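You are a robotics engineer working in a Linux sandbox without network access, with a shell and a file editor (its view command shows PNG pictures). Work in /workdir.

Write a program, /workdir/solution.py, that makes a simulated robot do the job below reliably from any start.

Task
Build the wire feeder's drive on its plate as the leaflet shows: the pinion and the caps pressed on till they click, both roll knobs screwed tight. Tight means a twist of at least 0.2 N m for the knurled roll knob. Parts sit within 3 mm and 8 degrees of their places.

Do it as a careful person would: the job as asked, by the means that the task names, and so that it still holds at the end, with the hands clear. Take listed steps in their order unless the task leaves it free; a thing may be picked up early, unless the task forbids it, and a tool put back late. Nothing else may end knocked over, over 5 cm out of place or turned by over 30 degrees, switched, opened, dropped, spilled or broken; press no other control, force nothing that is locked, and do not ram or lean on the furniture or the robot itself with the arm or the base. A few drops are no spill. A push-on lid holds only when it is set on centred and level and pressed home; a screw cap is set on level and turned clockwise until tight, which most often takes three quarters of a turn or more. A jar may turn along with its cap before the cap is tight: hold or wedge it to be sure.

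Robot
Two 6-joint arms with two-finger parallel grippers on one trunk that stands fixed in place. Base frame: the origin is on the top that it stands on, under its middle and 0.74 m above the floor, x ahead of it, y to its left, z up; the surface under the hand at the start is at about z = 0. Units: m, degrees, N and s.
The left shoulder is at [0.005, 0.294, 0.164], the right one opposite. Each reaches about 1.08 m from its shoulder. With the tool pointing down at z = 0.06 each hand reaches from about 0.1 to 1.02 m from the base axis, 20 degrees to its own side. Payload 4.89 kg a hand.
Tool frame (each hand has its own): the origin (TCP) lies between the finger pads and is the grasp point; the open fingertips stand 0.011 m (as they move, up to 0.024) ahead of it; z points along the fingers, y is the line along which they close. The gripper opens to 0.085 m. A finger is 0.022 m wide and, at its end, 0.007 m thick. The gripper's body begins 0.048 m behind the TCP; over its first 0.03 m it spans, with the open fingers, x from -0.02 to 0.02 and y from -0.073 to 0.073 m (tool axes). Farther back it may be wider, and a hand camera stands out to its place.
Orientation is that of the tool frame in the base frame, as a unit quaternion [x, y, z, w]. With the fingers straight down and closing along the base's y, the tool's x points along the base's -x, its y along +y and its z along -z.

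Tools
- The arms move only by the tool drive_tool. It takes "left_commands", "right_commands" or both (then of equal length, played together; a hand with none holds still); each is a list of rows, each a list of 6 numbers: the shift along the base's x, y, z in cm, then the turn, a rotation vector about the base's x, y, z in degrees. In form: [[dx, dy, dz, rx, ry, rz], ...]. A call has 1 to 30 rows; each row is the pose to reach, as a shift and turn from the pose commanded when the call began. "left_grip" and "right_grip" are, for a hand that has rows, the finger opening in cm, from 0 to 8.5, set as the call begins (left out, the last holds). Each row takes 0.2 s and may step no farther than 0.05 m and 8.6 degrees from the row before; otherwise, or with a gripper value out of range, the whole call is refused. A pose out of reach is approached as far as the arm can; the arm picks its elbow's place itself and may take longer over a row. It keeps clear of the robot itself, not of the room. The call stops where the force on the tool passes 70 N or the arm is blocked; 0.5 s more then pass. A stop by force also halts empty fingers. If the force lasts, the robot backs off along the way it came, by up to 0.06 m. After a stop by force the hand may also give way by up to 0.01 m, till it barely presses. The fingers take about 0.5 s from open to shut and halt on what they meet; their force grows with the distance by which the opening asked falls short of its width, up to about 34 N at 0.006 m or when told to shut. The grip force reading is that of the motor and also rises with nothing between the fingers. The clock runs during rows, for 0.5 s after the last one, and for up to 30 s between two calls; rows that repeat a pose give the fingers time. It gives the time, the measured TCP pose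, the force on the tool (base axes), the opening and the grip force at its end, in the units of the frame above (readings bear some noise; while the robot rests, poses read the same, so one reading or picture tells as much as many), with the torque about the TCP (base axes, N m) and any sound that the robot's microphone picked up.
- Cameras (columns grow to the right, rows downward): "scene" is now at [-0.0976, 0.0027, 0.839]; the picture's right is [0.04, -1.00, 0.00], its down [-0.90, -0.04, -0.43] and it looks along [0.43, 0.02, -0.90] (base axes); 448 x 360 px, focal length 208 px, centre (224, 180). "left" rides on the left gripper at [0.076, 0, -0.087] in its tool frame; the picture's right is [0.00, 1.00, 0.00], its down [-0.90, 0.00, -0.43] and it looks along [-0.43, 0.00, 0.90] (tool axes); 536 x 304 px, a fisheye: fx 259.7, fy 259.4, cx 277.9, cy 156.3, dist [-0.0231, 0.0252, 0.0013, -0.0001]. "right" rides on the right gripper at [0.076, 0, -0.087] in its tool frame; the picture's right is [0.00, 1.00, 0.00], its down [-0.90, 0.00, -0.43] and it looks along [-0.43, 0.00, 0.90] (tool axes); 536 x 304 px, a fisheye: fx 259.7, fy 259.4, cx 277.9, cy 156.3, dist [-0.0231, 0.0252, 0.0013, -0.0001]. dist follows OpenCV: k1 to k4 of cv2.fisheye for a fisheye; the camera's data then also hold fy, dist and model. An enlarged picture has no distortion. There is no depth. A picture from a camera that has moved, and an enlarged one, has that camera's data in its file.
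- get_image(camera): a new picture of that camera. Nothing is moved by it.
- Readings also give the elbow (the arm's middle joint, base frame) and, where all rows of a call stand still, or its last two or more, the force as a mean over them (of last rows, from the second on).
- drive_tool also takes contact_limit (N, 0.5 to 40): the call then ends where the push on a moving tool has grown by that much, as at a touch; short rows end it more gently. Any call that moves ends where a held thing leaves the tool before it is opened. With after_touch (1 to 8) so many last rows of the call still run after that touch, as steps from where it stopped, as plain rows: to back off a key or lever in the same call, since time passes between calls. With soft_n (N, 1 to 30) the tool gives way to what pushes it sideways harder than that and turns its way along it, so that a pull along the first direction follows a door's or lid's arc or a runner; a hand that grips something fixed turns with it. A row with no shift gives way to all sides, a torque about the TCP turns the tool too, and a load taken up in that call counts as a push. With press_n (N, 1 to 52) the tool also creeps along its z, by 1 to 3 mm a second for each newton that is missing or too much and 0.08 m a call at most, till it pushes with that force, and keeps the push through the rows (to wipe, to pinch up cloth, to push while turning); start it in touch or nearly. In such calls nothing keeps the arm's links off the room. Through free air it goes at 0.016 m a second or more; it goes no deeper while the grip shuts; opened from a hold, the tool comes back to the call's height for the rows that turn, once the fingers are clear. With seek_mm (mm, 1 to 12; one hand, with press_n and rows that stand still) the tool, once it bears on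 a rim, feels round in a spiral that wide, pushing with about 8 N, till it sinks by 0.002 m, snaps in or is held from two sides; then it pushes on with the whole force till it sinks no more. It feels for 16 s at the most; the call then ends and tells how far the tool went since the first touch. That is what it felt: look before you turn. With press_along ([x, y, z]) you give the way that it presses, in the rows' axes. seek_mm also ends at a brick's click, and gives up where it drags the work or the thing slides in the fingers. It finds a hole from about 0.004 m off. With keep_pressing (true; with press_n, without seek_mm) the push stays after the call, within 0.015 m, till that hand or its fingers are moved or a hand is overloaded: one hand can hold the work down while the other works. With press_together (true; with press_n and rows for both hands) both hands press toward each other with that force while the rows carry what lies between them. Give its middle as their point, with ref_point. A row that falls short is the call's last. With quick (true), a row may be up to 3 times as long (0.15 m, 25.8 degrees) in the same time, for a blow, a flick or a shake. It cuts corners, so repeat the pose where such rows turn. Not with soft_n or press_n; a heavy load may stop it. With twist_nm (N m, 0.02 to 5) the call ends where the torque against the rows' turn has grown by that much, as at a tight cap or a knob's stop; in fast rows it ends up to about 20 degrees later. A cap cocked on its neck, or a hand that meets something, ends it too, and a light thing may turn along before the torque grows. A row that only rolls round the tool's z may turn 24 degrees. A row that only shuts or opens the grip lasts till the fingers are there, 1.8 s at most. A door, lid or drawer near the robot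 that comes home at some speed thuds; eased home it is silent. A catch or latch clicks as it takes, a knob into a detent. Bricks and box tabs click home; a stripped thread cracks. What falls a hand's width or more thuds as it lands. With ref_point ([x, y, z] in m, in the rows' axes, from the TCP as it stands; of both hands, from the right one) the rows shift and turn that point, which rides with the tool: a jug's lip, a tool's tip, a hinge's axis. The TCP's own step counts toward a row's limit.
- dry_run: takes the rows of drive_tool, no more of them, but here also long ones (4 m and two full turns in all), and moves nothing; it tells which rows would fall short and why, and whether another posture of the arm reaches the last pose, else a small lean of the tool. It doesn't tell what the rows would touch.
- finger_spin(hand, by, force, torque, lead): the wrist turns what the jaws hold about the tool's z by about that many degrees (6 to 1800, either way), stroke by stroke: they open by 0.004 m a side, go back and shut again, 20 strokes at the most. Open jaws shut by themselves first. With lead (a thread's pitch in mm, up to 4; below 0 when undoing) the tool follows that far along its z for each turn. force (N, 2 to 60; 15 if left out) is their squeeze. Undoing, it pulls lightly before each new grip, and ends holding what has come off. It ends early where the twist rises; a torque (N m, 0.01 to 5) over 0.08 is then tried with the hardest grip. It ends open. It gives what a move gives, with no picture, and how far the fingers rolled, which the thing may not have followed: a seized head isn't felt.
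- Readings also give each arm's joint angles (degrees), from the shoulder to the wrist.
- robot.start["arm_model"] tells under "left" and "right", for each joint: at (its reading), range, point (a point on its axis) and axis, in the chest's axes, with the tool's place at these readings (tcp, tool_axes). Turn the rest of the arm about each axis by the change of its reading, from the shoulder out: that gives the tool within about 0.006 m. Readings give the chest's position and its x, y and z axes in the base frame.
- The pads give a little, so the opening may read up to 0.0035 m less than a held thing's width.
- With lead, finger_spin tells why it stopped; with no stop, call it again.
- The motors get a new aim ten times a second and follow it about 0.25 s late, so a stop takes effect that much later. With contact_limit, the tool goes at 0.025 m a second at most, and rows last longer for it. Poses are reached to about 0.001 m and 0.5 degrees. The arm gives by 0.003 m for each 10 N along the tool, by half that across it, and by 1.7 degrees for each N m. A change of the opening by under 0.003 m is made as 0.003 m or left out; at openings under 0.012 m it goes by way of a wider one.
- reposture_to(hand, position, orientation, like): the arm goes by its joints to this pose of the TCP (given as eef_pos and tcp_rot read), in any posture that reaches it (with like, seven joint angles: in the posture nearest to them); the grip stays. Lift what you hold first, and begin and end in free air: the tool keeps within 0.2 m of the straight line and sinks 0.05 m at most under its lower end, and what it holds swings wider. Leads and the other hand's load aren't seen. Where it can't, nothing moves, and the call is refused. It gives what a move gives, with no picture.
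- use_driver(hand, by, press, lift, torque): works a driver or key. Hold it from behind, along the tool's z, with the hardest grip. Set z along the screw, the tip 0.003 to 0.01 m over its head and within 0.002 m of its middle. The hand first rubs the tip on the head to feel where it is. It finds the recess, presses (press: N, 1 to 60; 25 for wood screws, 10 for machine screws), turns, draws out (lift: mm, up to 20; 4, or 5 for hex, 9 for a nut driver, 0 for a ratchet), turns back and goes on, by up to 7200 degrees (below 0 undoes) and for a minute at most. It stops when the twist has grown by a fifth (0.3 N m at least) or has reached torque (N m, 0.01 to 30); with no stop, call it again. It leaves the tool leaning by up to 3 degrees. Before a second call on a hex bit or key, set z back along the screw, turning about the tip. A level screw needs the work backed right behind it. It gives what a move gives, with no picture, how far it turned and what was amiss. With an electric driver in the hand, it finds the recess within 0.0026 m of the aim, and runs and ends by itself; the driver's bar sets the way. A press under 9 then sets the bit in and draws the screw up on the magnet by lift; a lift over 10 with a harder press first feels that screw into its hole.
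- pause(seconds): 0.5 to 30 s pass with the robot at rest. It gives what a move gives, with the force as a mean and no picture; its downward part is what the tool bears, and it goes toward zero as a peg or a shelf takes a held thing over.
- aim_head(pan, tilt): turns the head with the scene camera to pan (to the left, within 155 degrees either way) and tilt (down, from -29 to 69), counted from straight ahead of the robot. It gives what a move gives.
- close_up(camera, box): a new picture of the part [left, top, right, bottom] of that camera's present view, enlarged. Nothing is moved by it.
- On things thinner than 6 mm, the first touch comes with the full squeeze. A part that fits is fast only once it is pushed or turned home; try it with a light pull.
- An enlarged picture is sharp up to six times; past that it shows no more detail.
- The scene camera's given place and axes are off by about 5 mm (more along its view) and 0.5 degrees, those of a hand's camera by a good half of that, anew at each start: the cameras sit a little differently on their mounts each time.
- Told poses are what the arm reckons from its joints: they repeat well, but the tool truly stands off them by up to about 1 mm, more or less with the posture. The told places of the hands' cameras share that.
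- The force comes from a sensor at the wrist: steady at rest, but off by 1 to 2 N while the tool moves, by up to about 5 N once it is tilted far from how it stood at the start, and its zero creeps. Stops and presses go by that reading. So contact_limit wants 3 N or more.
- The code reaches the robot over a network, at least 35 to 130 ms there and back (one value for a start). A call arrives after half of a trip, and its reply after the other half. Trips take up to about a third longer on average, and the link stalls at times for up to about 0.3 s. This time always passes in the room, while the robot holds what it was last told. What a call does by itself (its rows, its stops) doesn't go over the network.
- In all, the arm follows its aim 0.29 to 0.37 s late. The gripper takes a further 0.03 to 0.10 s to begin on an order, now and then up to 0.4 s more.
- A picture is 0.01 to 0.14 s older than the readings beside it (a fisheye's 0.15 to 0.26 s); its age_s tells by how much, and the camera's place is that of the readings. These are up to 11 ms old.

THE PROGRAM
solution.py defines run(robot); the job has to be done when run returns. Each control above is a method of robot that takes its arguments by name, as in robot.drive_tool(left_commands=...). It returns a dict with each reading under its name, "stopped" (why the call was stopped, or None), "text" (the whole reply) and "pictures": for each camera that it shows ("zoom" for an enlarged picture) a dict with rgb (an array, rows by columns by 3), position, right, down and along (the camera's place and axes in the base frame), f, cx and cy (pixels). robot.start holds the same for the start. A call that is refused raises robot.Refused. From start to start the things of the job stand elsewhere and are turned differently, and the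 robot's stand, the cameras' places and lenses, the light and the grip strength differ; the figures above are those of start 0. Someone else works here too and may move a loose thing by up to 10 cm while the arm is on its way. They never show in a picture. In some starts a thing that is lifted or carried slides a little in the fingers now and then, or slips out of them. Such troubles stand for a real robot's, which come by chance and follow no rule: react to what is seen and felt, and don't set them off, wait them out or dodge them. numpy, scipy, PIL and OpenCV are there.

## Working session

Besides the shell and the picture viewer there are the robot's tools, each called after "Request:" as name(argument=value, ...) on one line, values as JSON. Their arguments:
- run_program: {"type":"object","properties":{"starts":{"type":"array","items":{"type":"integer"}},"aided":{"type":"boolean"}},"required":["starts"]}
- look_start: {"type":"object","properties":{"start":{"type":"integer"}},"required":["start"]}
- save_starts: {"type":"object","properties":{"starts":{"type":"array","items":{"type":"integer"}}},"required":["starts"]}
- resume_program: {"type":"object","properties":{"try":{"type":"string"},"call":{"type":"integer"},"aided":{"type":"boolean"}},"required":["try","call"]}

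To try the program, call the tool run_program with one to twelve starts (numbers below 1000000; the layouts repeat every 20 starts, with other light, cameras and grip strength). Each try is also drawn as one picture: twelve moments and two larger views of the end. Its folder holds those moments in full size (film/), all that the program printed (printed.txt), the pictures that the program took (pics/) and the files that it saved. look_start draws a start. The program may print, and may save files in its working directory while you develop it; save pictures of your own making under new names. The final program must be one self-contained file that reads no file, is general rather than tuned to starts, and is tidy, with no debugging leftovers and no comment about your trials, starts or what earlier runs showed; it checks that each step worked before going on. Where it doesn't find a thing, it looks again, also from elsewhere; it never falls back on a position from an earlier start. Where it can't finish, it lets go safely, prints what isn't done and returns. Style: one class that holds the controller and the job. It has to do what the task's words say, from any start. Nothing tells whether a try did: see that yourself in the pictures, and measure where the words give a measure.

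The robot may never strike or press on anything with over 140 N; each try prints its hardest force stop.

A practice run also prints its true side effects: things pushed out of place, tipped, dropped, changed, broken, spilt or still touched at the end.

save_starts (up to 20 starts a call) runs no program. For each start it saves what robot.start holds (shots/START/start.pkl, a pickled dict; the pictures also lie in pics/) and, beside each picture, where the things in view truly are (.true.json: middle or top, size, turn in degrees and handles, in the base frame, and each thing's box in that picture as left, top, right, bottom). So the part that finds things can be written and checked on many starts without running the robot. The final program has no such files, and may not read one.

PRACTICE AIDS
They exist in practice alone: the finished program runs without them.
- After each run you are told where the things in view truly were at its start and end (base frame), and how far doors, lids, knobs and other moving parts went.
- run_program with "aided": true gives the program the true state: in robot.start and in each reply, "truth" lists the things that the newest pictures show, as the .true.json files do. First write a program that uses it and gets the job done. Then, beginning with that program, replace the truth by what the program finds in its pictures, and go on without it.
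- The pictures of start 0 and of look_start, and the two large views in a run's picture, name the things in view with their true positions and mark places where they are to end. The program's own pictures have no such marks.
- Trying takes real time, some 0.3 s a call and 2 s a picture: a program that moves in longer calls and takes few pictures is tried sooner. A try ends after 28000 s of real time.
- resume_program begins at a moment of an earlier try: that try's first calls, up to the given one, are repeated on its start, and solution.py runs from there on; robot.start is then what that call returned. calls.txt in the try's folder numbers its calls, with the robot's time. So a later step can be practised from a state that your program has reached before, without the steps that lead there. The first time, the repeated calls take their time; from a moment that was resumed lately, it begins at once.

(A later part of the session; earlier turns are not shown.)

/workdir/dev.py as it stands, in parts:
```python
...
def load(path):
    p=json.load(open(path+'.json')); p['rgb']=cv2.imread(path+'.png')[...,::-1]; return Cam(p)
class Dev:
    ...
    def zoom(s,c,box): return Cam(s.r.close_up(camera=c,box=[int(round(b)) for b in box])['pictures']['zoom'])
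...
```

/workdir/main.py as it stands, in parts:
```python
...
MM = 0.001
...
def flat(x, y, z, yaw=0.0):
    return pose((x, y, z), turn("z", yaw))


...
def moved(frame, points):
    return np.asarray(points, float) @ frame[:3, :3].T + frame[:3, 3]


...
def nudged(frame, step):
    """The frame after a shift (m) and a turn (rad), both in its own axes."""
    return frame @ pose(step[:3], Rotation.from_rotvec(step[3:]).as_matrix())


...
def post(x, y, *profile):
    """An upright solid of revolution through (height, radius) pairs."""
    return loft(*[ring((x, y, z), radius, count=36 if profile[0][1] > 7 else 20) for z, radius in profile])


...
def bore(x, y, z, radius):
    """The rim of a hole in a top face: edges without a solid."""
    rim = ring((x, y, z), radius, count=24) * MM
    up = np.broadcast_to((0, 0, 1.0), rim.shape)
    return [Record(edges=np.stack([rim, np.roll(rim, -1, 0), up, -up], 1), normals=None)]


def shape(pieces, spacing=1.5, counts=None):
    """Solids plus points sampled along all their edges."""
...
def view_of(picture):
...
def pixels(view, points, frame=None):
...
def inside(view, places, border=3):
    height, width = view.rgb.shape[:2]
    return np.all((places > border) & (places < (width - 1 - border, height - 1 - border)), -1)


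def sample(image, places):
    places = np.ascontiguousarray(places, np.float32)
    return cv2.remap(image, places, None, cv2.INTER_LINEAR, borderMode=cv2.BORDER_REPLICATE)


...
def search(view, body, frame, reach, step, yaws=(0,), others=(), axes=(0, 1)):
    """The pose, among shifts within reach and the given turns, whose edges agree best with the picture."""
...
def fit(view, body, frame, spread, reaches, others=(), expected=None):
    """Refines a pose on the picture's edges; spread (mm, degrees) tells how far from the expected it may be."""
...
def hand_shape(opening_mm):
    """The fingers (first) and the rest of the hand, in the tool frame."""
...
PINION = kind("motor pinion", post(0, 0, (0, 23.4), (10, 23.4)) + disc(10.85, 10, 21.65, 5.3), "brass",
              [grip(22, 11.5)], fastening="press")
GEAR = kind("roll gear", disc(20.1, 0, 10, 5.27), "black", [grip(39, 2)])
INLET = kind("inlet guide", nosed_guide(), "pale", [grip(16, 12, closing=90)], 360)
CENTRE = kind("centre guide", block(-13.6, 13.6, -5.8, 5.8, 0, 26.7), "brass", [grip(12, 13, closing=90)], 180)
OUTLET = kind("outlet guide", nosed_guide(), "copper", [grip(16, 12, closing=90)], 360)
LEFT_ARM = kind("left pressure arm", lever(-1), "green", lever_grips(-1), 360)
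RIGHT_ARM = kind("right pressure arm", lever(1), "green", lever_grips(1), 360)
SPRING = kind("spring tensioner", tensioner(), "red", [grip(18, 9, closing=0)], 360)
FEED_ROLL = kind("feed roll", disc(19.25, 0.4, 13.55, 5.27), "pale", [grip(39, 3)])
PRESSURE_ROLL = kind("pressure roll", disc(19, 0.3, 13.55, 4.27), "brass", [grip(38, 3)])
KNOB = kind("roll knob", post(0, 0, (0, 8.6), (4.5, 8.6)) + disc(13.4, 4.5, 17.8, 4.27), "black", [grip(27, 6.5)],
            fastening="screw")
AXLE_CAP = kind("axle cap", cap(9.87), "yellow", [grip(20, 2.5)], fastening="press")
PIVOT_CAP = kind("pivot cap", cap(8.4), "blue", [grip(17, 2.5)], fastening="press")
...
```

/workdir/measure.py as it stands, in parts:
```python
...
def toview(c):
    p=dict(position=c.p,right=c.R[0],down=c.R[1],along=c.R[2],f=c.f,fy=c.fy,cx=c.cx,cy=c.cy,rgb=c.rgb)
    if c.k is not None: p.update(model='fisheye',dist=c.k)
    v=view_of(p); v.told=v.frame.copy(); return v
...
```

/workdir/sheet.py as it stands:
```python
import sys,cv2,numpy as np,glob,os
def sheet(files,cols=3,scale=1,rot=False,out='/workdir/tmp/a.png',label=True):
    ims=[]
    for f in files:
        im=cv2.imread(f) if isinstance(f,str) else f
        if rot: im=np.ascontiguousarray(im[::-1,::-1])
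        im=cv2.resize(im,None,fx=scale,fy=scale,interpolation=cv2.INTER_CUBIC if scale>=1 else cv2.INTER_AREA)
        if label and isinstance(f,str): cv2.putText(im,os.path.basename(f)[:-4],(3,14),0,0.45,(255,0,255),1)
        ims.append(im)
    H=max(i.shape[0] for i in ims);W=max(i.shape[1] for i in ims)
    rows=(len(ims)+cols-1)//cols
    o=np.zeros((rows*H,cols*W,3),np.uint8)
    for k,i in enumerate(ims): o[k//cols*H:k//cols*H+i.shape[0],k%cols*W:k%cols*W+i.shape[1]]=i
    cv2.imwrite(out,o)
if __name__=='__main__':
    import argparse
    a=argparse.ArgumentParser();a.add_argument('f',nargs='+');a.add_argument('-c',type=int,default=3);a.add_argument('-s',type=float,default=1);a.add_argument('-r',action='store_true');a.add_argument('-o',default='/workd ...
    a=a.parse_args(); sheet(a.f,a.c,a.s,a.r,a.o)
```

View /workdir/tmp/a.png

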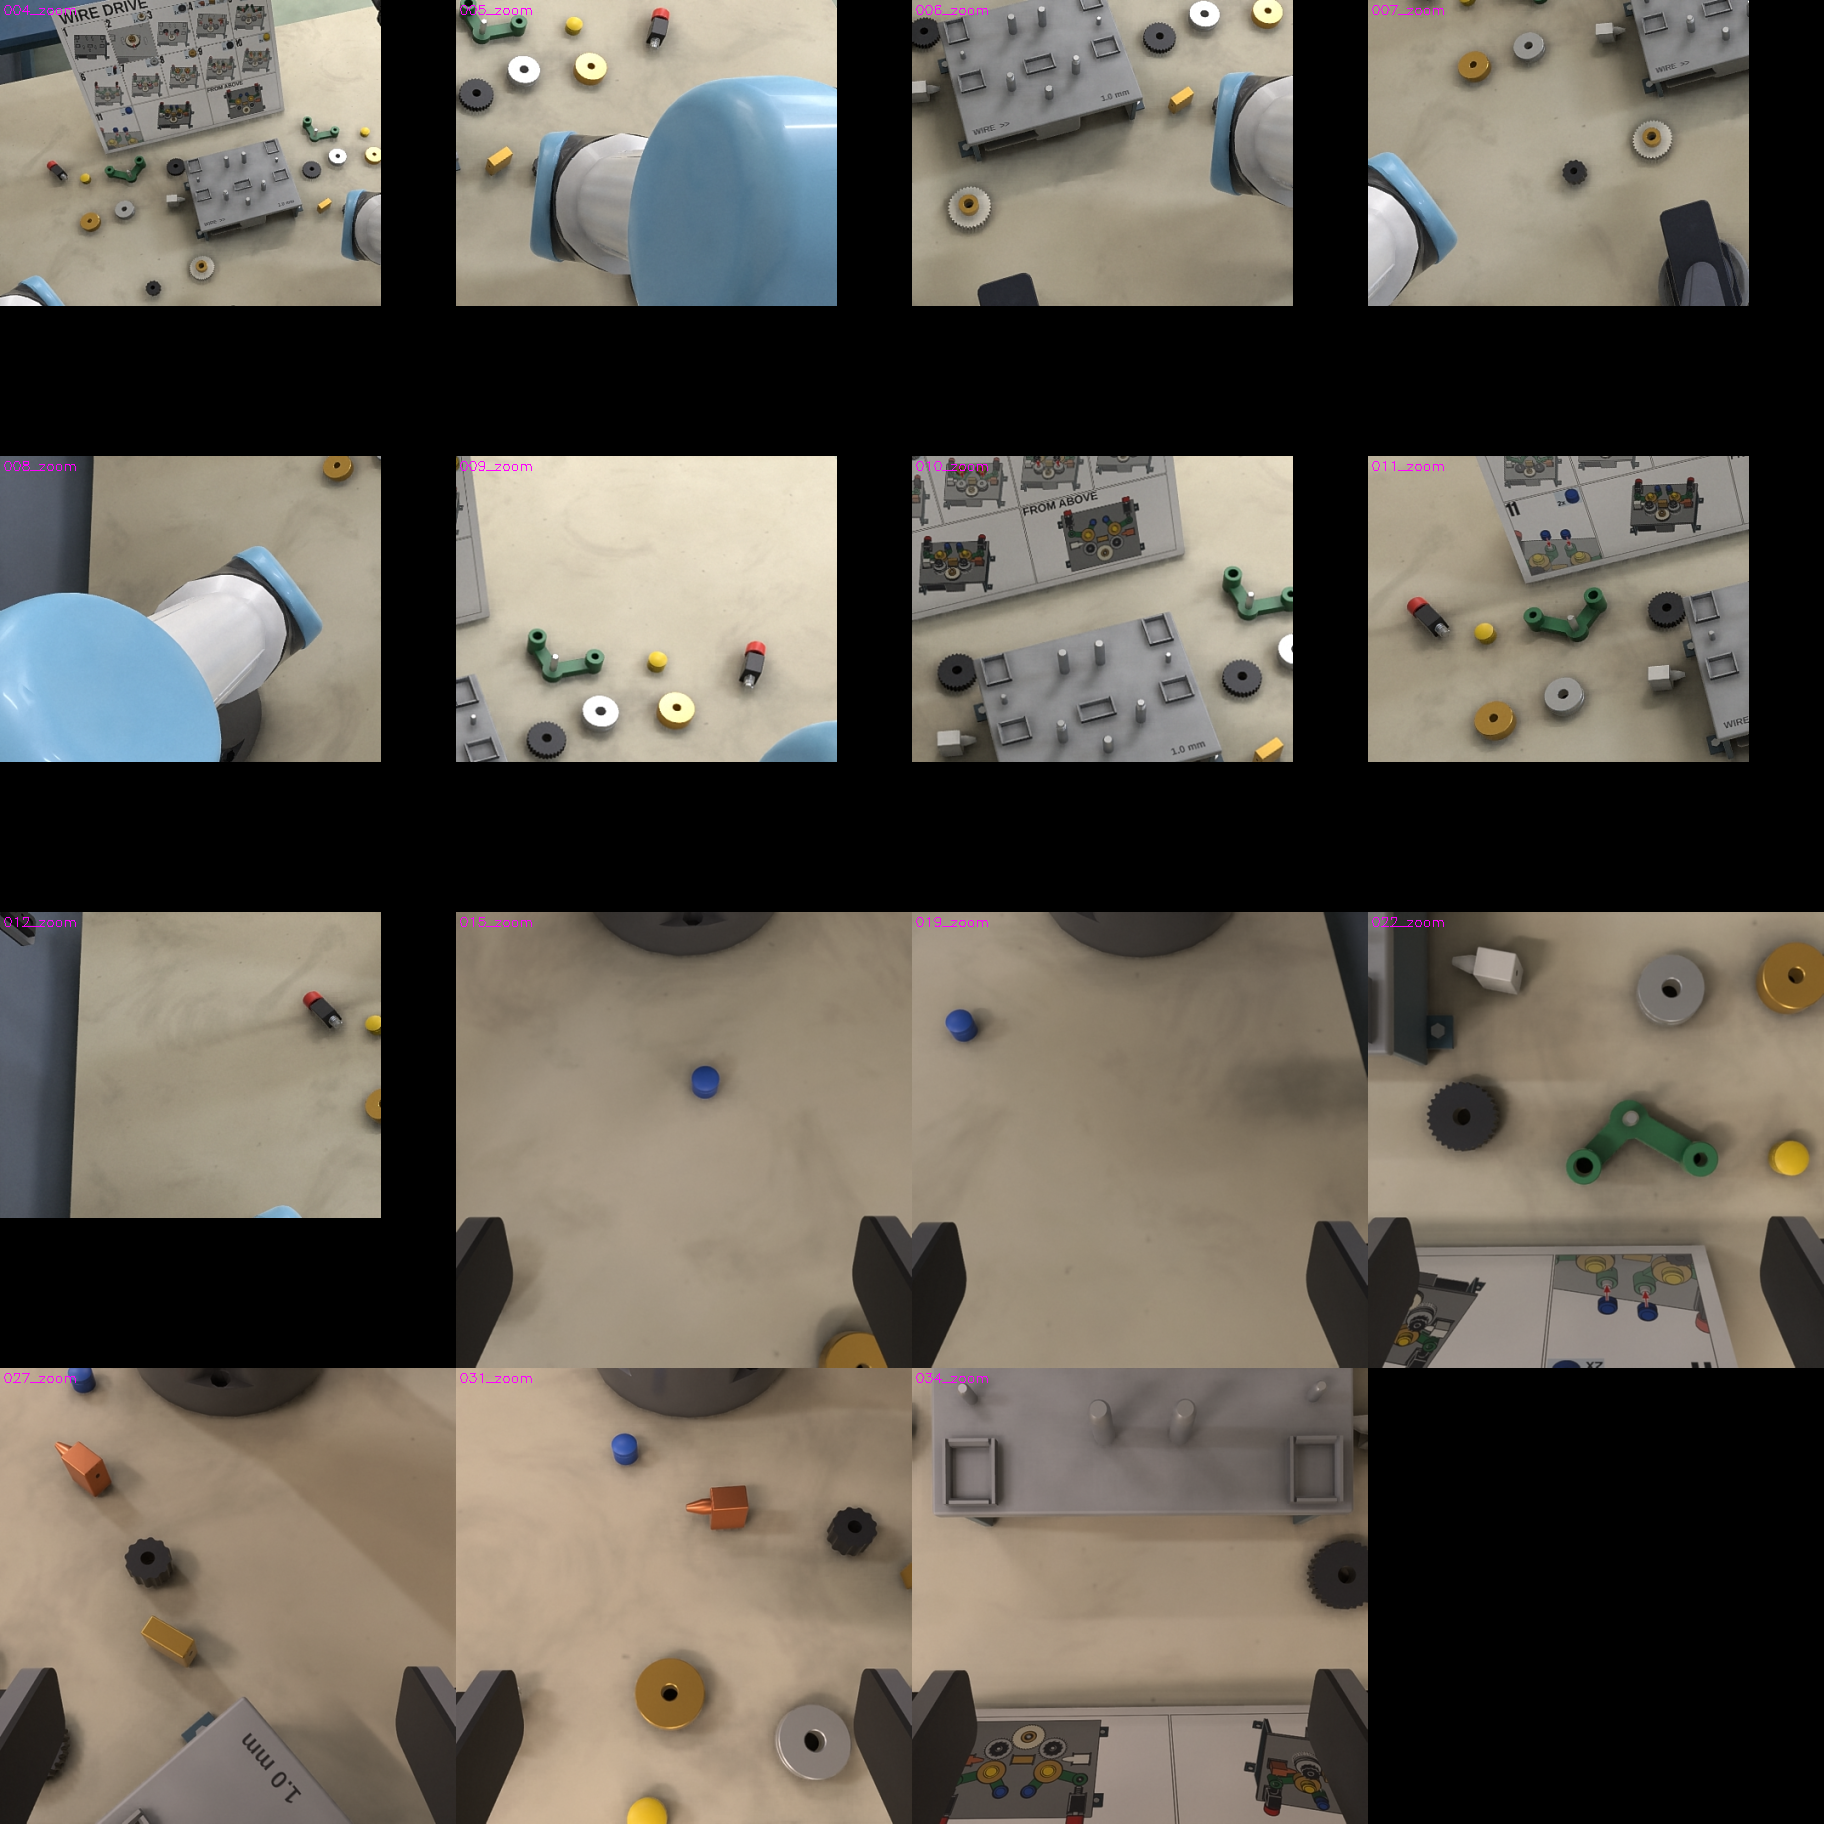

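```bash
cd /workdir; cat >> solution.py <<'E'
    robot.aim_head(pan=150,tilt=-20)
E
sed -i 's/^    print(time.time()-t0.*$//' solution.py
```

```text
(no output)
```

Request:
run_program(starts=[4,5,6,7,8,9,10,11], aided=true)

```text
start 4: the program ran to its end; ended at 32 s after 32 calls; force stops 0; side effects: none; picture: runs/015_start4/film.png
truly, at the start (base frame, m): centre wire guide middle [0.303, -0.209, 0.014], turned -100.0 degrees; inlet wire guide middle [0.224, 0.187, 0.013], turned -112.0 degrees; outlet wire guide middle [0.216, -0.182, 0.013], turned -103.0 degrees; roll gear middle [0.334, 0.176, 0.005], turned -93.0 degrees; grooved feed roll middle [0.353, 0.27, 0.007], turned -93.0 degrees; plain pressure roll middle [0.356, 0.337, 0.007], turned -96.0 degrees; left pressure arm middle [0.44, 0.246, 0.017], turned -89.0 degrees; spring tensioner middle [0.456, 0.397, 0.012], turned -62.0 degrees; roll gear middle [0.421, -0.053, 0.005], turned -116.0 degrees; grooved feed roll middle [0.349, -0.259, 0.007], turned -91.0 degrees; plain pressure roll middle [0.328, -0.323, 0.007], turned -84.0 degrees; right pressure arm middle [0.426, -0.242, 0.017], turned -82.0 degrees; spring tensioner middle [0.343, -0.4, 0.012], turned -71.0 degrees; motor pinion middle [0.175, 0.118, 0.011], turned -122.0 degrees; knurled roll knob middle [0.214, 0.242, 0.009], turned -60.0 degrees; axle cap middle [0.298, 0.311, 0.007], turned -56.0 degrees
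truly, at the end (base frame, m): centre wire guide middle [0.303, -0.209, 0.014], turned -100.0 degrees; inlet wire guide middle [0.224, 0.187, 0.013], turned -112.0 degrees; outlet wire guide middle [0.216, -0.182, 0.013], turned -103.0 degrees; roll gear middle [0.334, 0.176, 0.005], turned -93.0 degrees; grooved feed roll middle [0.353, 0.27, 0.007], turned -93.0 degrees; plain pressure roll middle [0.356, 0.337, 0.007], turned -96.0 degrees; left pressure arm middle [0.44, 0.246, 0.017], turned -89.0 degrees; spring tensioner middle [0.456, 0.397, 0.012], turned -62.0 degrees; roll gear middle [0.421, -0.053, 0.005], turned -116.0 degrees; grooved feed roll middle [0.349, -0.259, 0.007], turned -91.0 degrees; plain pressure roll middle [0.328, -0.323, 0.007], turned -84.0 degrees; right pressure arm middle [0.426, -0.242, 0.017], turned -82.0 degrees; spring tensioner middle [0.343, -0.4, 0.012], turned -71.0 degrees; motor pinion middle [0.175, 0.118, 0.011], turned -122.0 degrees; knurled roll knob middle [0.214, 0.242, 0.009], turned -60.0 degrees; axle cap middle [0.298, 0.311, 0.007], turned -56.0 degrees

start 5: the program ran to its end; ended at 32 s after 32 calls; force stops 0; side effects: none; picture: runs/015_start5/film.png
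truly, at the start (base frame, m): centre wire guide middle [0.168, -0.114, 0.014], turned -102.0 degrees; inlet wire guide middle [0.265, 0.26, 0.013], turned -52.0 degrees; outlet wire guide middle [0.154, -0.169, 0.013], turned -94.0 degrees; roll gear middle [0.328, 0.146, 0.005], turned -97.0 degrees; grooved feed roll middle [0.325, 0.238, 0.007], turned -102.0 degrees; plain pressure roll middle [0.348, 0.329, 0.007], turned -70.0 degrees; left pressure arm middle [0.411, 0.223, 0.017], turned -103.0 degrees; spring tensioner middle [0.378, 0.382, 0.012], turned -86.0 degrees; roll gear middle [0.208, -0.051, 0.005], turned -81.0 degrees; grooved feed roll middle [0.343, -0.232, 0.007], turned -86.0 degrees; plain pressure roll middle [0.362, -0.312, 0.007], turned -80.0 degrees; right pressure arm middle [0.413, -0.194, 0.017], turned -94.0 degrees; spring tensioner middle [0.475, -0.417, 0.012], turned -91.0 degrees; motor pinion middle [0.149, 0.15, 0.011], turned -69.0 degrees; knurled roll knob middle [0.17, 0.283, 0.009], turned -118.0 degrees; axle cap middle [0.482, 0.327, 0.007], turned -104.0 degrees
truly, at the end (base frame, m): centre wire guide middle [0.168, -0.114, 0.014], turned -102.0 degrees; inlet wire guide middle [0.265, 0.26, 0.013], turned -52.0 degrees; outlet wire guide middle [0.154, -0.169, 0.013], turned -94.0 degrees; roll gear middle [0.328, 0.146, 0.005], turned -97.0 degrees; grooved feed roll middle [0.325, 0.238, 0.007], turned -102.0 degrees; plain pressure roll middle [0.348, 0.329, 0.007], turned -70.0 degrees; left pressure arm middle [0.411, 0.223, 0.017], turned -103.0 degrees; spring tensioner middle [0.378, 0.382, 0.012], turned -86.0 degrees; roll gear middle [0.208, -0.051, 0.005], turned -81.0 degrees; grooved feed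 roll middle [0.343, -0.232, 0.007], turned -86.0 degrees; plain pressure roll middle [0.362, -0.312, 0.007], turned -80.0 degrees; right pressure arm middle [0.413, -0.194, 0.017], turned -94.0 degrees; spring tensioner middle [0.475, -0.417, 0.012], turned -91.0 degrees; motor pinion middle [0.149, 0.15, 0.011], turned -69.0 degrees; axle cap middle [0.482, 0.327, 0.007], turned -104.0 degrees; knurled roll knob middle [0.146, -0.25, 0.009], turned -71.0 degrees

start 6: the program ran to its end; ended at 33 s after 32 calls; force stops 0; side effects: none; picture: runs/015_start6/film.png
truly, at the start (base frame, m): centre wire guide middle [0.166, -0.113, 0.014], turned -69.0 degrees; inlet wire guide middle [0.238, 0.224, 0.013], turned -77.0 degrees; outlet wire guide middle [0.22, -0.287, 0.013], turned -76.0 degrees; roll gear middle [0.362, 0.181, 0.005], turned -94.0 degrees; grooved feed roll middle [0.318, 0.26, 0.007], turned -72.0 degrees; plain pressure roll middle [0.324, 0.34, 0.007], turned -61.0 degrees; left pressure arm middle [0.458, 0.159, 0.017], turned -97.0 degrees; spring tensioner middle [0.389, 0.419, 0.012], turned -109.0 degrees; roll gear middle [0.332, -0.186, 0.005], turned -67.0 degrees; grooved feed roll middle [0.321, -0.253, 0.007], turned -99.0 degrees; plain pressure roll middle [0.323, -0.322, 0.007], turned -99.0 degrees; right pressure arm middle [0.411, -0.204, 0.017], turned -107.0 degrees; spring tensioner middle [0.335, -0.389, 0.012], turned -96.0 degrees; motor pinion middle [0.185, 0.156, 0.011], turned -69.0 degrees; knurled roll knob middle [0.189, 0.341, 0.009], turned -86.0 degrees; axle cap middle [0.548, 0.208, 0.007], turned -81.0 degrees
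truly, at the end (base frame, m): centre wire guide middle [0.166, -0.113, 0.014], turned -69.0 degrees; inlet wire guide middle [0.238, 0.224, 0.013], turned -77.0 degrees; outlet wire guide middle [0.22, -0.287, 0.013], turned -76.0 degrees; roll gear middle [0.362, 0.181, 0.005], turned -94.0 degrees; grooved feed roll middle [0.318, 0.26, 0.007], turned -72.0 degrees; plain pressure roll middle [0.324, 0.34, 0.007], turned -61.0 degrees; left pressure arm middle [0.458, 0.159, 0.017], turned -97.0 degrees; spring tensioner middle [0.389, 0.419, 0.012], turned -109.0 degrees; roll gear middle [0.332, -0.186, 0.005], turned -67.0 degrees; grooved feed roll middle [0.321, -0.253, 0.007], turned -99.0 degrees; plain pressure roll middle [0.323, -0.322, 0.007], turned -99.0 degrees; right pressure arm middle [0.411, -0.204, 0.017], turned -107.0 degrees; spring tensioner middle [0.335, -0.389, 0.012], turned -96.0 degrees; motor pinion middle [0.185, 0.156, 0.011], turned -69.0 degrees; axle cap middle [0.548, 0.208, 0.007], turned -81.0 degrees; pivot cap middle [0.328, 0.447, 0.007], turned -103.0 degrees

start 7: the program ran to its end; ended at 33 s after 32 calls; force stops 0; side effects: none; picture: runs/015_start7/film.png
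truly, at the start (base frame, m): centre wire guide middle [0.237, -0.164, 0.014], turned -61.0 degrees; inlet wire guide middle [0.18, 0.159, 0.013], turned -83.0 degrees; outlet wire guide middle [0.177, -0.263, 0.013], turned -52.0 degrees; roll gear middle [0.329, 0.138, 0.005], turned -93.0 degrees; grooved feed roll middle [0.345, 0.228, 0.007], turned -91.0 degrees; plain pressure roll middle [0.35, 0.335, 0.007], turned -82.0 degrees; left pressure arm middle [0.411, 0.224, 0.017], turned -88.0 degrees; spring tensioner middle [0.432, 0.377, 0.012], turned -71.0 degrees; roll gear middle [0.309, -0.164, 0.005], turned -82.0 degrees; grooved feed roll middle [0.446, -0.123, 0.007], turned -122.0 degrees; plain pressure roll middle [0.355, -0.315, 0.007], turned -97.0 degrees; right pressure arm middle [0.423, -0.221, 0.017], turned -96.0 degrees; spring tensioner middle [0.431, -0.407, 0.012], turned -89.0 degrees; motor pinion middle [0.203, 0.066, 0.011], turned -118.0 degrees; knurled roll knob middle [0.156, 0.325, 0.009], turned -79.0 degrees; axle cap middle [0.293, 0.197, 0.007], turned -67.0 degrees
truly, at the end (base frame, m): centre wire guide middle [0.237, -0.164, 0.014], turned -61.0 degrees; inlet wire guide middle [0.18, 0.159, 0.013], turned -83.0 degrees; outlet wire guide middle [0.177, -0.263, 0.013], turned -52.0 degrees; roll gear middle [0.329, 0.138, 0.005], turned -93.0 degrees; grooved feed roll middle [0.345, 0.228, 0.007], turned -91.0 degrees; plain pressure roll middle [0.35, 0.335, 0.007], turned -82.0 degrees; left pressure arm middle [0.411, 0.224, 0.017], turned -88.0 degrees; spring tensioner middle [0.432, 0.377, 0.012], turned -71.0 degrees; roll gear middle [0.309, -0.164, 0.005], turned -82.0 degrees; grooved feed roll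 middle [0.446, -0.123, 0.007], turned -122.0 degrees; plain pressure roll middle [0.355, -0.315, 0.007], turned -97.0 degrees; right pressure arm middle [0.423, -0.221, 0.017], turned -96.0 degrees; spring tensioner middle [0.431, -0.407, 0.012], turned -89.0 degrees; motor pinion middle [0.203, 0.066, 0.011], turned -118.0 degrees; knurled roll knob middle [0.156, 0.325, 0.009], turned -79.0 degrees; axle cap middle [0.293, 0.197, 0.007], turned -67.0 degrees

start 8: the program ran to its end; ended at 33 s after 32 calls; force stops 0; side effects: none; picture: runs/015_start8/film.png
truly, at the start (base frame, m): inlet wire guide middle [0.172, 0.165, 0.013], turned -54.0 degrees; roll gear middle [0.438, 0.045, 0.005], turned -101.0 degrees; grooved feed roll middle [0.332, 0.24, 0.007], turned -89.0 degrees; plain pressure roll middle [0.339, 0.312, 0.007], turned -66.0 degrees; left pressure arm middle [0.44, 0.22, 0.017], turned -110.0 degrees; spring tensioner middle [0.401, 0.408, 0.012], turned -116.0 degrees; roll gear middle [0.211, -0.141, 0.005], turned -124.0 degrees; grooved feed roll middle [0.319, -0.247, 0.007], turned -119.0 degrees; plain pressure roll middle [0.333, -0.338, 0.007], turned -109.0 degrees; right pressure arm middle [0.436, -0.111, 0.017], turned -127.0 degrees; spring tensioner middle [0.379, -0.419, 0.012], turned -59.0 degrees; motor pinion middle [0.325, 0.143, 0.011], turned -63.0 degrees; knurled roll knob middle [0.252, 0.304, 0.009], turned -117.0 degrees; axle cap middle [0.408, 0.302, 0.007], turned -105.0 degrees; pivot cap middle [0.221, 0.351, 0.007], turned -89.0 degrees; axle cap middle [0.546, -0.313, 0.007], turned -107.0 degrees
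truly, at the end (base frame, m): centre wire guide middle [0.139, -0.07, 0.014], turned -127.0 degrees; inlet wire guide middle [0.172, 0.165, 0.013], turned -54.0 degrees; outlet wire guide middle [0.142, -0.125, 0.013], turned -80.0 degrees; roll gear middle [0.438, 0.045, 0.005], turned -101.0 degrees; grooved feed roll middle [0.332, 0.24, 0.007], turned -89.0 degrees; plain pressure roll middle [0.339, 0.312, 0.007], turned -66.0 degrees; left pressure arm middle [0.44, 0.22, 0.017], turned -110.0 degrees; spring tensioner middle [0.401, 0.408, 0.012], turned -116.0 degrees; roll gear middle [0.211, -0.141, 0.005], turned -124.0 degrees; grooved feed roll middle [0.319, -0.247, 0.007], turned -119.0 degrees; plain pressure roll middle [0.333, -0.338, 0.007], turned -109.0 degrees; right pressure arm middle [0.436, -0.111, 0.017], turned -127.0 degrees; spring tensioner middle [0.379, -0.419, 0.012], turned -59.0 degrees; motor pinion middle [0.325, 0.143, 0.011], turned -63.0 degrees; knurled roll knob middle [0.252, 0.304, 0.009], turned -117.0 degrees; axle cap middle [0.408, 0.302, 0.007], turned -105.0 degrees

start 9: the program ran to its end; ended at 31 s after 32 calls; force stops 0; side effects: none; picture: runs/015_start9/film.png
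truly, at the start (base frame, m): centre wire guide middle [0.218, -0.203, 0.014], turned -54.0 degrees; inlet wire guide middle [0.307, 0.232, 0.013], turned -60.0 degrees; outlet wire guide middle [0.336, -0.179, 0.013], turned -102.0 degrees; roll gear middle [0.452, 0.07, 0.005], turned -109.0 degrees; grooved feed roll middle [0.359, 0.241, 0.007], turned -94.0 degrees; plain pressure roll middle [0.353, 0.312, 0.007], turned -99.0 degrees; left pressure arm middle [0.45, 0.23, 0.017], turned -113.0 degrees; spring tensioner middle [0.499, 0.316, 0.012], turned -113.0 degrees; roll gear middle [0.474, -0.076, 0.005], turned -111.0 degrees; grooved feed roll middle [0.33, -0.253, 0.007], turned -125.0 degrees; plain pressure roll middle [0.332, -0.324, 0.007], turned -99.0 degrees; right pressure arm middle [0.444, -0.159, 0.017], turned -88.0 degrees; spring tensioner middle [0.474, -0.299, 0.012], turned -76.0 degrees; motor pinion middle [0.171, 0.155, 0.011], turned -99.0 degrees; knurled roll knob middle [0.244, 0.337, 0.009], turned -127.0 degrees; axle cap middle [0.299, 0.332, 0.007], turned -81.0 degrees
truly, at the end (base frame, m): centre wire guide middle [0.218, -0.203, 0.014], turned -54.0 degrees; inlet wire guide middle [0.307, 0.232, 0.013], turned -60.0 degrees; outlet wire guide middle [0.336, -0.179, 0.013], turned -102.0 degrees; roll gear middle [0.452, 0.07, 0.005], turned -109.0 degrees; grooved feed roll middle [0.359, 0.241, 0.007], turned -94.0 degrees; plain pressure roll middle [0.353, 0.312, 0.007], turned -99.0 degrees; left pressure arm middle [0.45, 0.23, 0.017], turned -113.0 degrees; spring tensioner middle [0.499, 0.316, 0.012], turned -113.0 degrees; roll gear middle [0.474, -0.076, 0.005], turned -111.0 degrees; grooved feed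 roll middle [0.33, -0.253, 0.007], turned -125.0 degrees; plain pressure roll middle [0.332, -0.324, 0.007], turned -99.0 degrees; right pressure arm middle [0.444, -0.159, 0.017], turned -88.0 degrees; spring tensioner middle [0.474, -0.299, 0.012], turned -76.0 degrees; motor pinion middle [0.171, 0.155, 0.011], turned -99.0 degrees; knurled roll knob middle [0.244, 0.337, 0.009], turned -127.0 degrees; axle cap middle [0.299, 0.332, 0.007], turned -81.0 degrees

start 10: the program ran to its end; ended at 32 s after 32 calls; force stops 0; side effects: none; picture: runs/015_start10/film.png
truly, at the start (base frame, m): centre wire guide middle [0.157, -0.061, 0.014], turned -103.0 degrees; inlet wire guide middle [0.174, 0.182, 0.013], turned -96.0 degrees; outlet wire guide middle [0.221, -0.288, 0.013], turned -97.0 degrees; roll gear middle [0.443, 0.104, 0.005], turned -99.0 degrees; grooved feed roll middle [0.335, 0.234, 0.007], turned -90.0 degrees; plain pressure roll middle [0.348, 0.32, 0.007], turned -94.0 degrees; left pressure arm middle [0.442, 0.222, 0.017], turned -62.0 degrees; spring tensioner middle [0.248, 0.438, 0.012], turned -102.0 degrees; roll gear middle [0.43, -0.064, 0.005], turned -97.0 degrees; grooved feed roll middle [0.312, -0.244, 0.007], turned -80.0 degrees; plain pressure roll middle [0.35, -0.312, 0.007], turned -120.0 degrees; right pressure arm middle [0.399, -0.161, 0.017], turned -127.0 degrees; spring tensioner middle [0.486, -0.403, 0.012], turned -115.0 degrees; motor pinion middle [0.293, 0.147, 0.011], turned -116.0 degrees; knurled roll knob middle [0.183, 0.267, 0.009], turned -70.0 degrees; axle cap middle [0.436, 0.365, 0.007], turned -56.0 degrees
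truly, at the end (base frame, m): centre wire guide middle [0.157, -0.061, 0.014], turned -103.0 degrees; inlet wire guide middle [0.174, 0.182, 0.013], turned -96.0 degrees; outlet wire guide middle [0.221, -0.288, 0.013], turned -97.0 degrees; roll gear middle [0.443, 0.104, 0.005], turned -99.0 degrees; grooved feed roll middle [0.335, 0.234, 0.007], turned -90.0 degrees; plain pressure roll middle [0.348, 0.32, 0.007], turned -94.0 degrees; left pressure arm middle [0.442, 0.222, 0.017], turned -62.0 degrees; spring tensioner middle [0.248, 0.438, 0.012], turned -102.0 degrees; roll gear middle [0.43, -0.064, 0.005], turned -97.0 degrees; grooved feed roll middle [0.312, -0.244, 0.007], turned -80.0 degrees; plain pressure roll middle [0.35, -0.312, 0.007], turned -120.0 degrees; right pressure arm middle [0.399, -0.161, 0.017], turned -127.0 degrees; spring tensioner middle [0.486, -0.403, 0.012], turned -115.0 degrees; motor pinion middle [0.293, 0.147, 0.011], turned -116.0 degrees; knurled roll knob middle [0.183, 0.267, 0.009], turned -70.0 degrees; axle cap middle [0.436, 0.365, 0.007], turned -56.0 degrees

start 11: the program ran to its end; ended at 31 s after 32 calls; force stops 0; side effects: none; picture: runs/015_start11/film.png
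truly, at the start (base frame, m): centre wire guide middle [0.211, -0.195, 0.014], turned -126.0 degrees; inlet wire guide middle [0.248, 0.219, 0.013], turned -107.0 degrees; outlet wire guide middle [0.17, -0.254, 0.013], turned -115.0 degrees; roll gear middle [0.422, 0.085, 0.005], turned -103.0 degrees; grooved feed roll middle [0.318, 0.254, 0.007], turned -101.0 degrees; plain pressure roll middle [0.349, 0.329, 0.007], turned -114.0 degrees; left pressure arm middle [0.432, 0.187, 0.017], turned -79.0 degrees; spring tensioner middle [0.367, 0.411, 0.012], turned -58.0 degrees; roll gear middle [0.327, -0.185, 0.005], turned -61.0 degrees; grooved feed roll middle [0.349, -0.272, 0.007], turned -81.0 degrees; plain pressure roll middle [0.347, -0.333, 0.007], turned -101.0 degrees; right pressure arm middle [0.467, -0.183, 0.017], turned -106.0 degrees; spring tensioner middle [0.471, -0.321, 0.012], turned -91.0 degrees; motor pinion middle [0.193, 0.096, 0.011], turned -107.0 degrees; knurled roll knob middle [0.19, 0.265, 0.009], turned -113.0 degrees; axle cap middle [0.423, 0.329, 0.007], turned -79.0 degrees
truly, at the end (base frame, m): centre wire guide middle [0.211, -0.195, 0.014], turned -126.0 degrees; inlet wire guide middle [0.248, 0.219, 0.013], turned -107.0 degrees; outlet wire guide middle [0.17, -0.254, 0.013], turned -115.0 degrees; roll gear middle [0.422, 0.085, 0.005], turned -103.0 degrees; grooved feed roll middle [0.318, 0.254, 0.007], turned -101.0 degrees; plain pressure roll middle [0.349, 0.329, 0.007], turned -114.0 degrees; left pressure arm middle [0.432, 0.187, 0.017], turned -79.0 degrees; spring tensioner middle [0.367, 0.411, 0.012], turned -58.0 degrees; roll gear middle [0.327, -0.185, 0.005], turned -61.0 degrees; grooved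 feed roll middle [0.349, -0.272, 0.007], turned -81.0 degrees; plain pressure roll middle [0.347, -0.333, 0.007], turned -101.0 degrees; right pressure arm middle [0.467, -0.183, 0.017], turned -106.0 degrees; spring tensioner middle [0.471, -0.321, 0.012], turned -91.0 degrees; motor pinion middle [0.193, 0.096, 0.011], turned -107.0 degrees; knurled roll knob middle [0.19, 0.265, 0.009], turned -113.0 degrees; axle cap middle [0.423, 0.329, 0.007], turned -79.0 degrees
```

```bash
cd /workdir; ls runs/010_start18/pics/*zoom.png | sed -n '9p;12p;15p;16p'; ls runs/012_start18/pics/*zoom.png | head -3;  cat > tmp/teeth.py <<'E'
import sys; sys.path.insert(0,'/workdir')
from main import *
import dev,measure,glob
from sheet import sheet
f10=sorted(glob.glob('runs/010_start18/pics/*zoom.png')); f12=sorted(glob.glob('runs/012_start18/pics/*zoom.png'))
ims=[]
for f,guess,hz,hr,z,R in ((f10[8],(0.145,0.06),21.65,10.85,10,23),(f10[11],(0.473,0.102),10,5.27,10,20),(f12[1],(0.351,0.251),17.8,4.27,17.8,13)):
    c=dev.load(f[:-4]); v=measure.toview(c); v.frame=nudged(v.frame,np.r_[-1.24e-3,-1.23e-3,3.84e-3,0,0,0])
    body=shape(post(0,0,(z,10.85),(21.65,10.85))+bore(0,0,21.65,5.3) if hz>20 else bore(0,0,hz,hr)+post(0,0,(z-.1,R),(z,R)),0.5)
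    fr,s=search(v,body,flat(*guess,0),0.006,0.0005)
    fr,q=fit(v,body,fr,(3,3,0,0,0,0),(1,0.6,0.6))
    a=np.linspace(0,2*np.pi,1440,endpoint=False); r=np.arange(R-4,R+3,0.05)
    P=np.stack([r[:,None]*np.cos(a),r[:,None]*np.sin(a),z+0*r[:,None]*a],-1)*MM
    im=sample(np.ascontiguousarray(v.rgb),pixels(v,moved(fr,P)))
    g=im.astype(float).sum(2)[50:90].mean(0); sp=np.abs(np.fft.rfft(g-g.mean())); sp[:8]=0
    print(fr[:3,3],q,'teeth',sp.argmax(),'r0',r[0])
    im=np.ascontiguousarray((255*(im/255)**0.6).astype(np.uint8)[...,::-1])
    for k in range(0,len(r),20): cv2.line(im,(0,k),(20,k),(0,0,255)); cv2.line(im,(710,k),(730,k),(0,0,255)); cv2.putText(im,str(round(r[k])),(22,k+4),0,0.35,(0,0,255))
    ims.append(im)
sheet(ims,1)
E
rm -f tmp/a.png; python tmp/teeth.py
```

```text
runs/010_start18/pics/029_zoom.png
runs/010_start18/pics/057_zoom.png
runs/010_start18/pics/082_zoom.png
runs/010_start18/pics/086_zoom.png
runs/012_start18/pics/383_zoom.png
runs/012_start18/pics/394_zoom.png
runs/012_start18/pics/400_zoom.png
[ 1.44773192e-01  6.12386046e-02 -5.33027265e-12] 0.854476809501648 teeth 36 r0 19.0
[ 4.69261626e-01  1.03855426e-01 -1.12338893e-12] 0.44443145394325256 teeth 26 r0 16.0
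[3.51301992e-01 2.49978683e-01 3.91929762e-12] 0.565398633480072 teeth 11 r0 9.0
```

View /workdir/tmp/a.png

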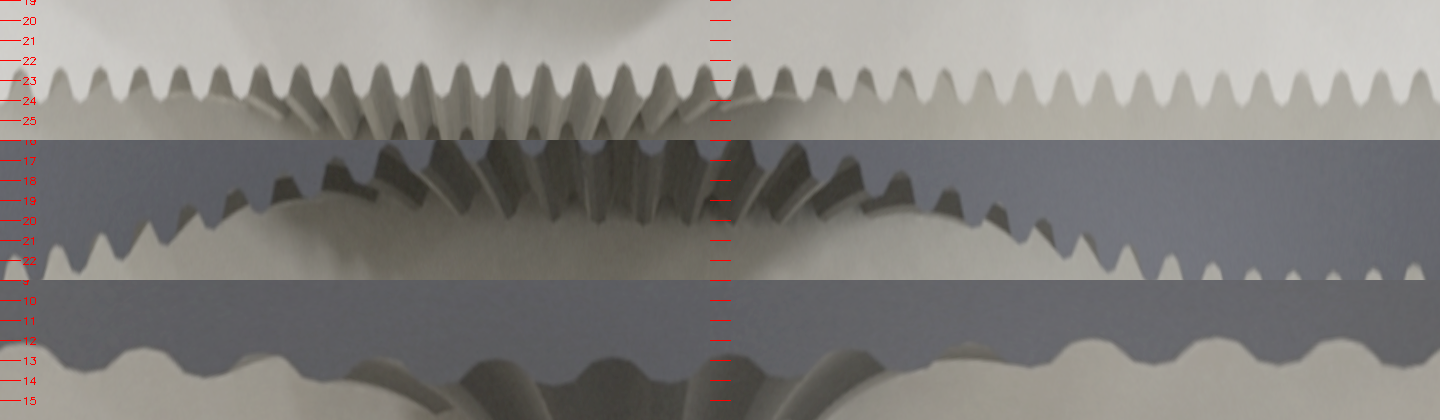

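```bash
cd /workdir; cat > data.py <<'E'
import sys; sys.path.insert(0,'/workdir')
from main import *
import pickle,glob
NAMES={'motor pinion':PINION,'roll gear':GEAR,'inlet wire guide':INLET,'centre wire guide':CENTRE,'outlet wire guide':OUTLET,'left pressure arm':LEFT_ARM,'right pressure arm':RIGHT_ARM,'spring tensioner':SPRING,'grooved feed roll':FEED_ROLL,'plain pressure roll':PRESSURE_ROLL,'knurled roll knob':KNOB,'axle cap':AXLE_CAP,'pivot cap':PIVOT_CAP}
def truth_part(t):
    k=NAMES[t['name']]; f=flat(*t['centre'][:2],t['centre'][2]-k.middle[2] if t['centre'][2]>0.04 else 0,t['yaw']); f[:2,3]-=(f[:3,:3]@k.middle)[:2]
    return Record(kind=k,frame=f)
def load(i):
    rec,truth,state=pickle.load(open(glob.glob(f'/workdir/runs/01[45]_start{i}/rec.pkl')[0],'rb'))
    seen={}
    for t in truth+sum([r.get('truth') or [] for r in rec],[]): seen[t['name'],tuple(t['centre'])]=t
    views=[]
    for r in rec:
        if 'pic' in r: v=view_of(r['pic']); v.hand=[]
        else: v=r['view']; v.hand=[(hand_shape(85)[1],r['tool'])]
        v.tag=r['tag']; views.append(v)
    return views,[truth_part(t) for t in seen.values()]
E
cat > tmp/col.py <<'E'
import sys; sys.path.insert(0,'/workdir')
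from data import *
from sheet import sheet
import collections
S=collections.defaultdict(list); crops=collections.defaultdict(list)
for i in range(12):
    views,parts=load(i)
    for v in views[1:]:
        img=np.log(v.rgb.astype(np.float32)+8); 
        for p in parts:
            k=p.kind; c=pixels(v,moved(p.frame,k.middle))
            if not inside(v,c,25): continue
            f,s=search(v,k.body,p.frame,0.014,0.001)
            if s<0.55: continue
            a=np.linspace(0,6.28,40); ring_=moved(f,np.stack([np.cos(a),np.sin(a),0*a],1)*(k.radius+0.025))
            table=np.median(sample(img,pixels(v,ring_)[None])[0],0)
            sol=k.body.solids[-1] if k is SPRING or k is PINION else k.body.solids[0]
            pts=sol.middle+(sol.corners-sol.middle)*0.7
            q=np.median(sample(img,pixels(v,moved(f,pts))[None])[0],0)-table
            S[k.name].append((q[0]-q[1],q[2]-q[1],q.mean(),v.tag=='hand')); S['table'].append((table[0]-table[1],table[2]-table[1],table.mean(),v.tag=='hand'))
np.set_printoptions(precision=2,suppress=True)
for n,x in S.items():
    x=np.array(x); print(f'{n:20s}',len(x),*[np.percentile(x[:,j],[0,5,50,95,100]) for j in range(3)])
ims=[]
for i in range(12):
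    views,parts=load(i); ims.append(np.ascontiguousarray(views[0].rgb[...,::-1]))
sheet(ims,4)
E
rm -f tmp/a.png; python tmp/col.py
```

```text
centre guide         18 [0.07 0.14 0.19 0.23 0.24] [-0.81 -0.78 -0.61 -0.51 -0.43] [-0.83 -0.69 -0.41 -0.15  0.05]
table                388 [-0.03  0.01  0.05  0.1   0.13] [-0.23 -0.17 -0.12 -0.07 -0.03] [4.63 4.74 5.04 5.28 5.48]
outlet guide         27 [0.34 0.37 0.47 0.5  0.51] [-0.4  -0.37 -0.32 -0.25 -0.22] [-0.71 -0.67 -0.5  -0.09 -0.02]
roll gear            49 [-0.08 -0.07 -0.05 -0.02 -0.01] [0.09 0.11 0.15 0.19 0.2 ] [-1.19 -1.14 -0.93 -0.6  -0.56]
feed roll            62 [-0.07 -0.05 -0.04 -0.02  0.01] [0.05 0.07 0.1  0.12 0.13] [-0.18 -0.12  0.04  0.38  0.48]
pressure roll        72 [-0.07 -0.07  0.2   0.22  0.23] [-0.66 -0.66 -0.63  0.02  0.06] [-0.84 -0.67 -0.39  0.28  0.31]
inlet guide          24 [-0.05 -0.05 -0.04 -0.02 -0.01] [0.07 0.08 0.11 0.12 0.13] [0.2  0.22 0.27 0.37 0.38]
motor pinion         15 [0.18 0.19 0.21 0.24 0.25] [-0.66 -0.65 -0.63 -0.59 -0.58] [-0.52 -0.52 -0.41 -0.27 -0.26]
roll knob            31 [-0.05 -0.05 -0.03 -0.01 -0.01] [0.09 0.1  0.14 0.16 0.17] [-1.4  -1.3  -1.13 -0.96 -0.92]
spring tensioner     31 [0.01 0.13 0.72 0.99 1.02] [-0.03 -0.02  0.03  0.12  0.13] [-1.22 -1.01 -0.77 -0.59 -0.51]
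right pressure arm   17 [-0.67 -0.67 -0.55 -0.23 -0.21] [-0.25 -0.24 -0.2  -0.06 -0.05] [-0.8  -0.8  -0.68 -0.5  -0.46]
left pressure arm    18 [-0.7  -0.67 -0.54 -0.46 -0.38] [-0.26 -0.26 -0.18 -0.14 -0.14] [-0.96 -0.87 -0.73 -0.61 -0.57]
axle cap             22 [0.09 0.09 0.11 0.12 0.12] [-1.32 -1.29 -1.18 -0.89 -0.86] [-0.31 -0.3  -0.25 -0.21 -0.18]
pivot cap            2 [-0.5  -0.5  -0.5  -0.5  -0.49] [0.77 0.77 0.77 0.77 0.77] [-0.63 -0.63 -0.62 -0.61 -0.6 ]
```

View /workdir/tmp/a.png

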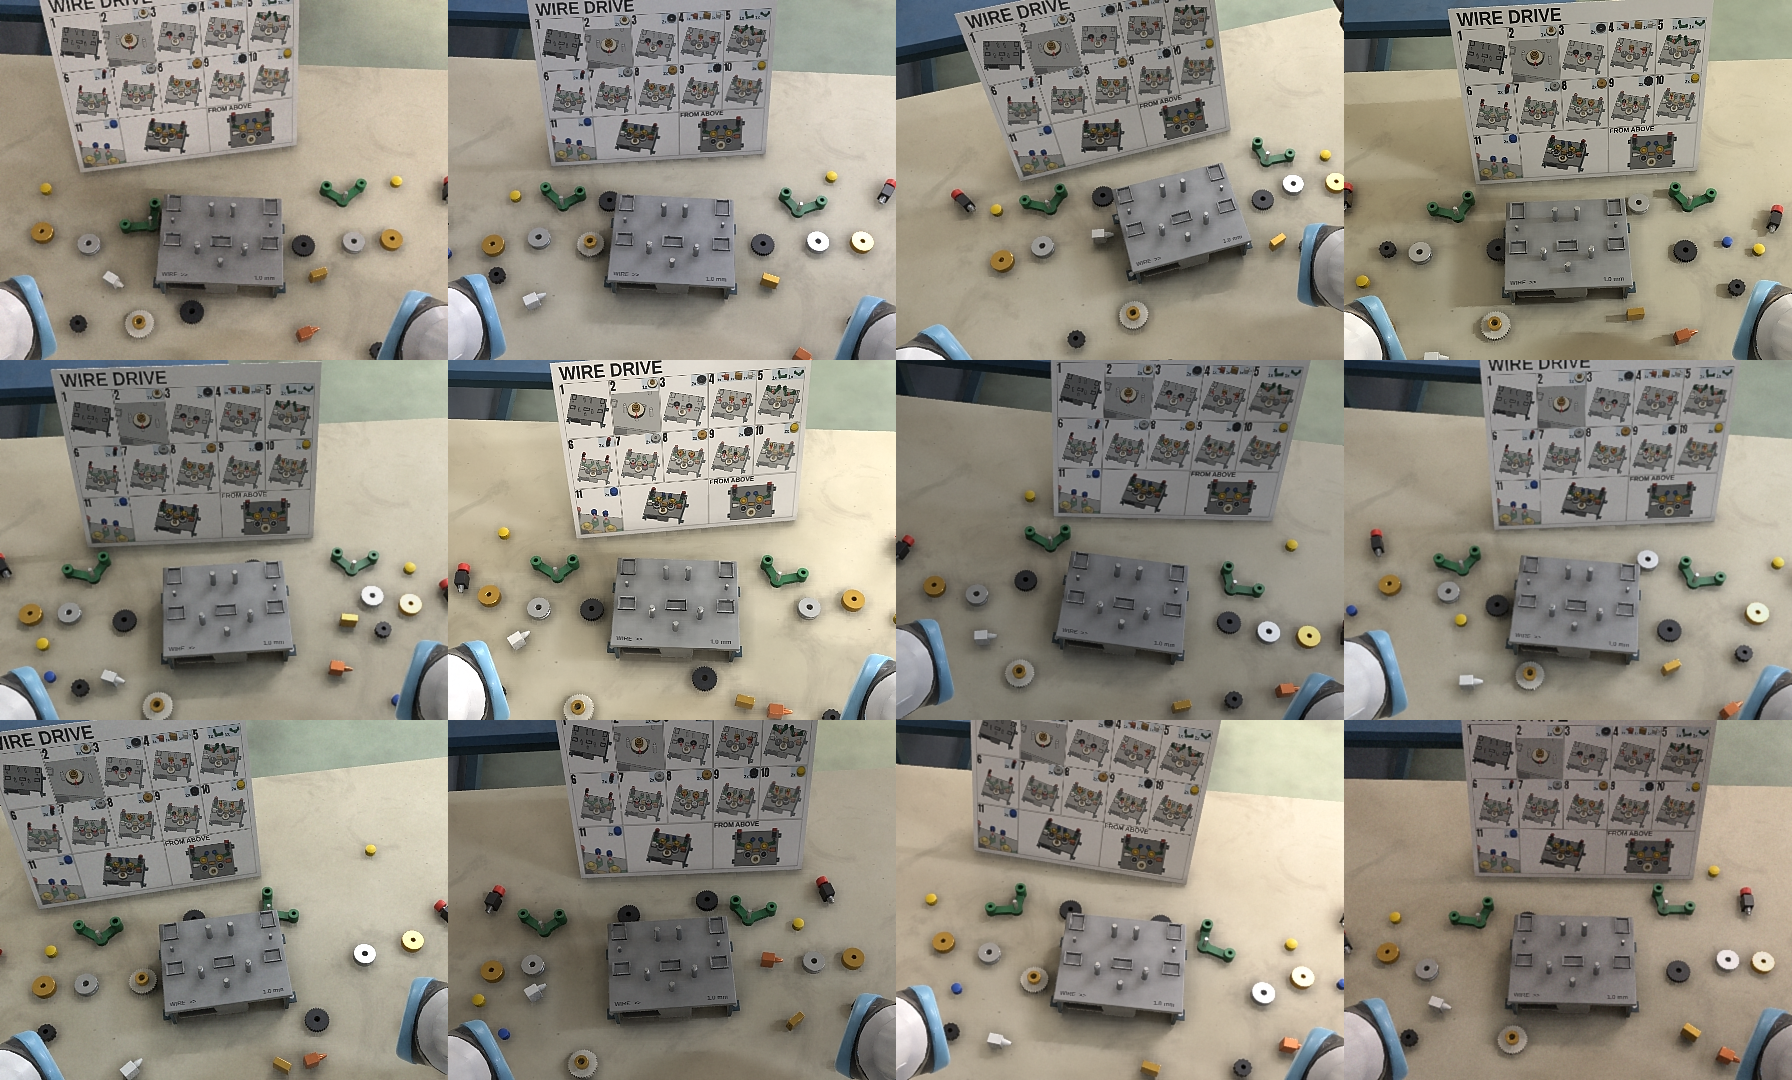

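```bash
cd /workdir; rm -f tmp/a.png; python sheet.py -c 3 runs/010_start18/o02[0-5]*.png
```

```text
(no output)
```

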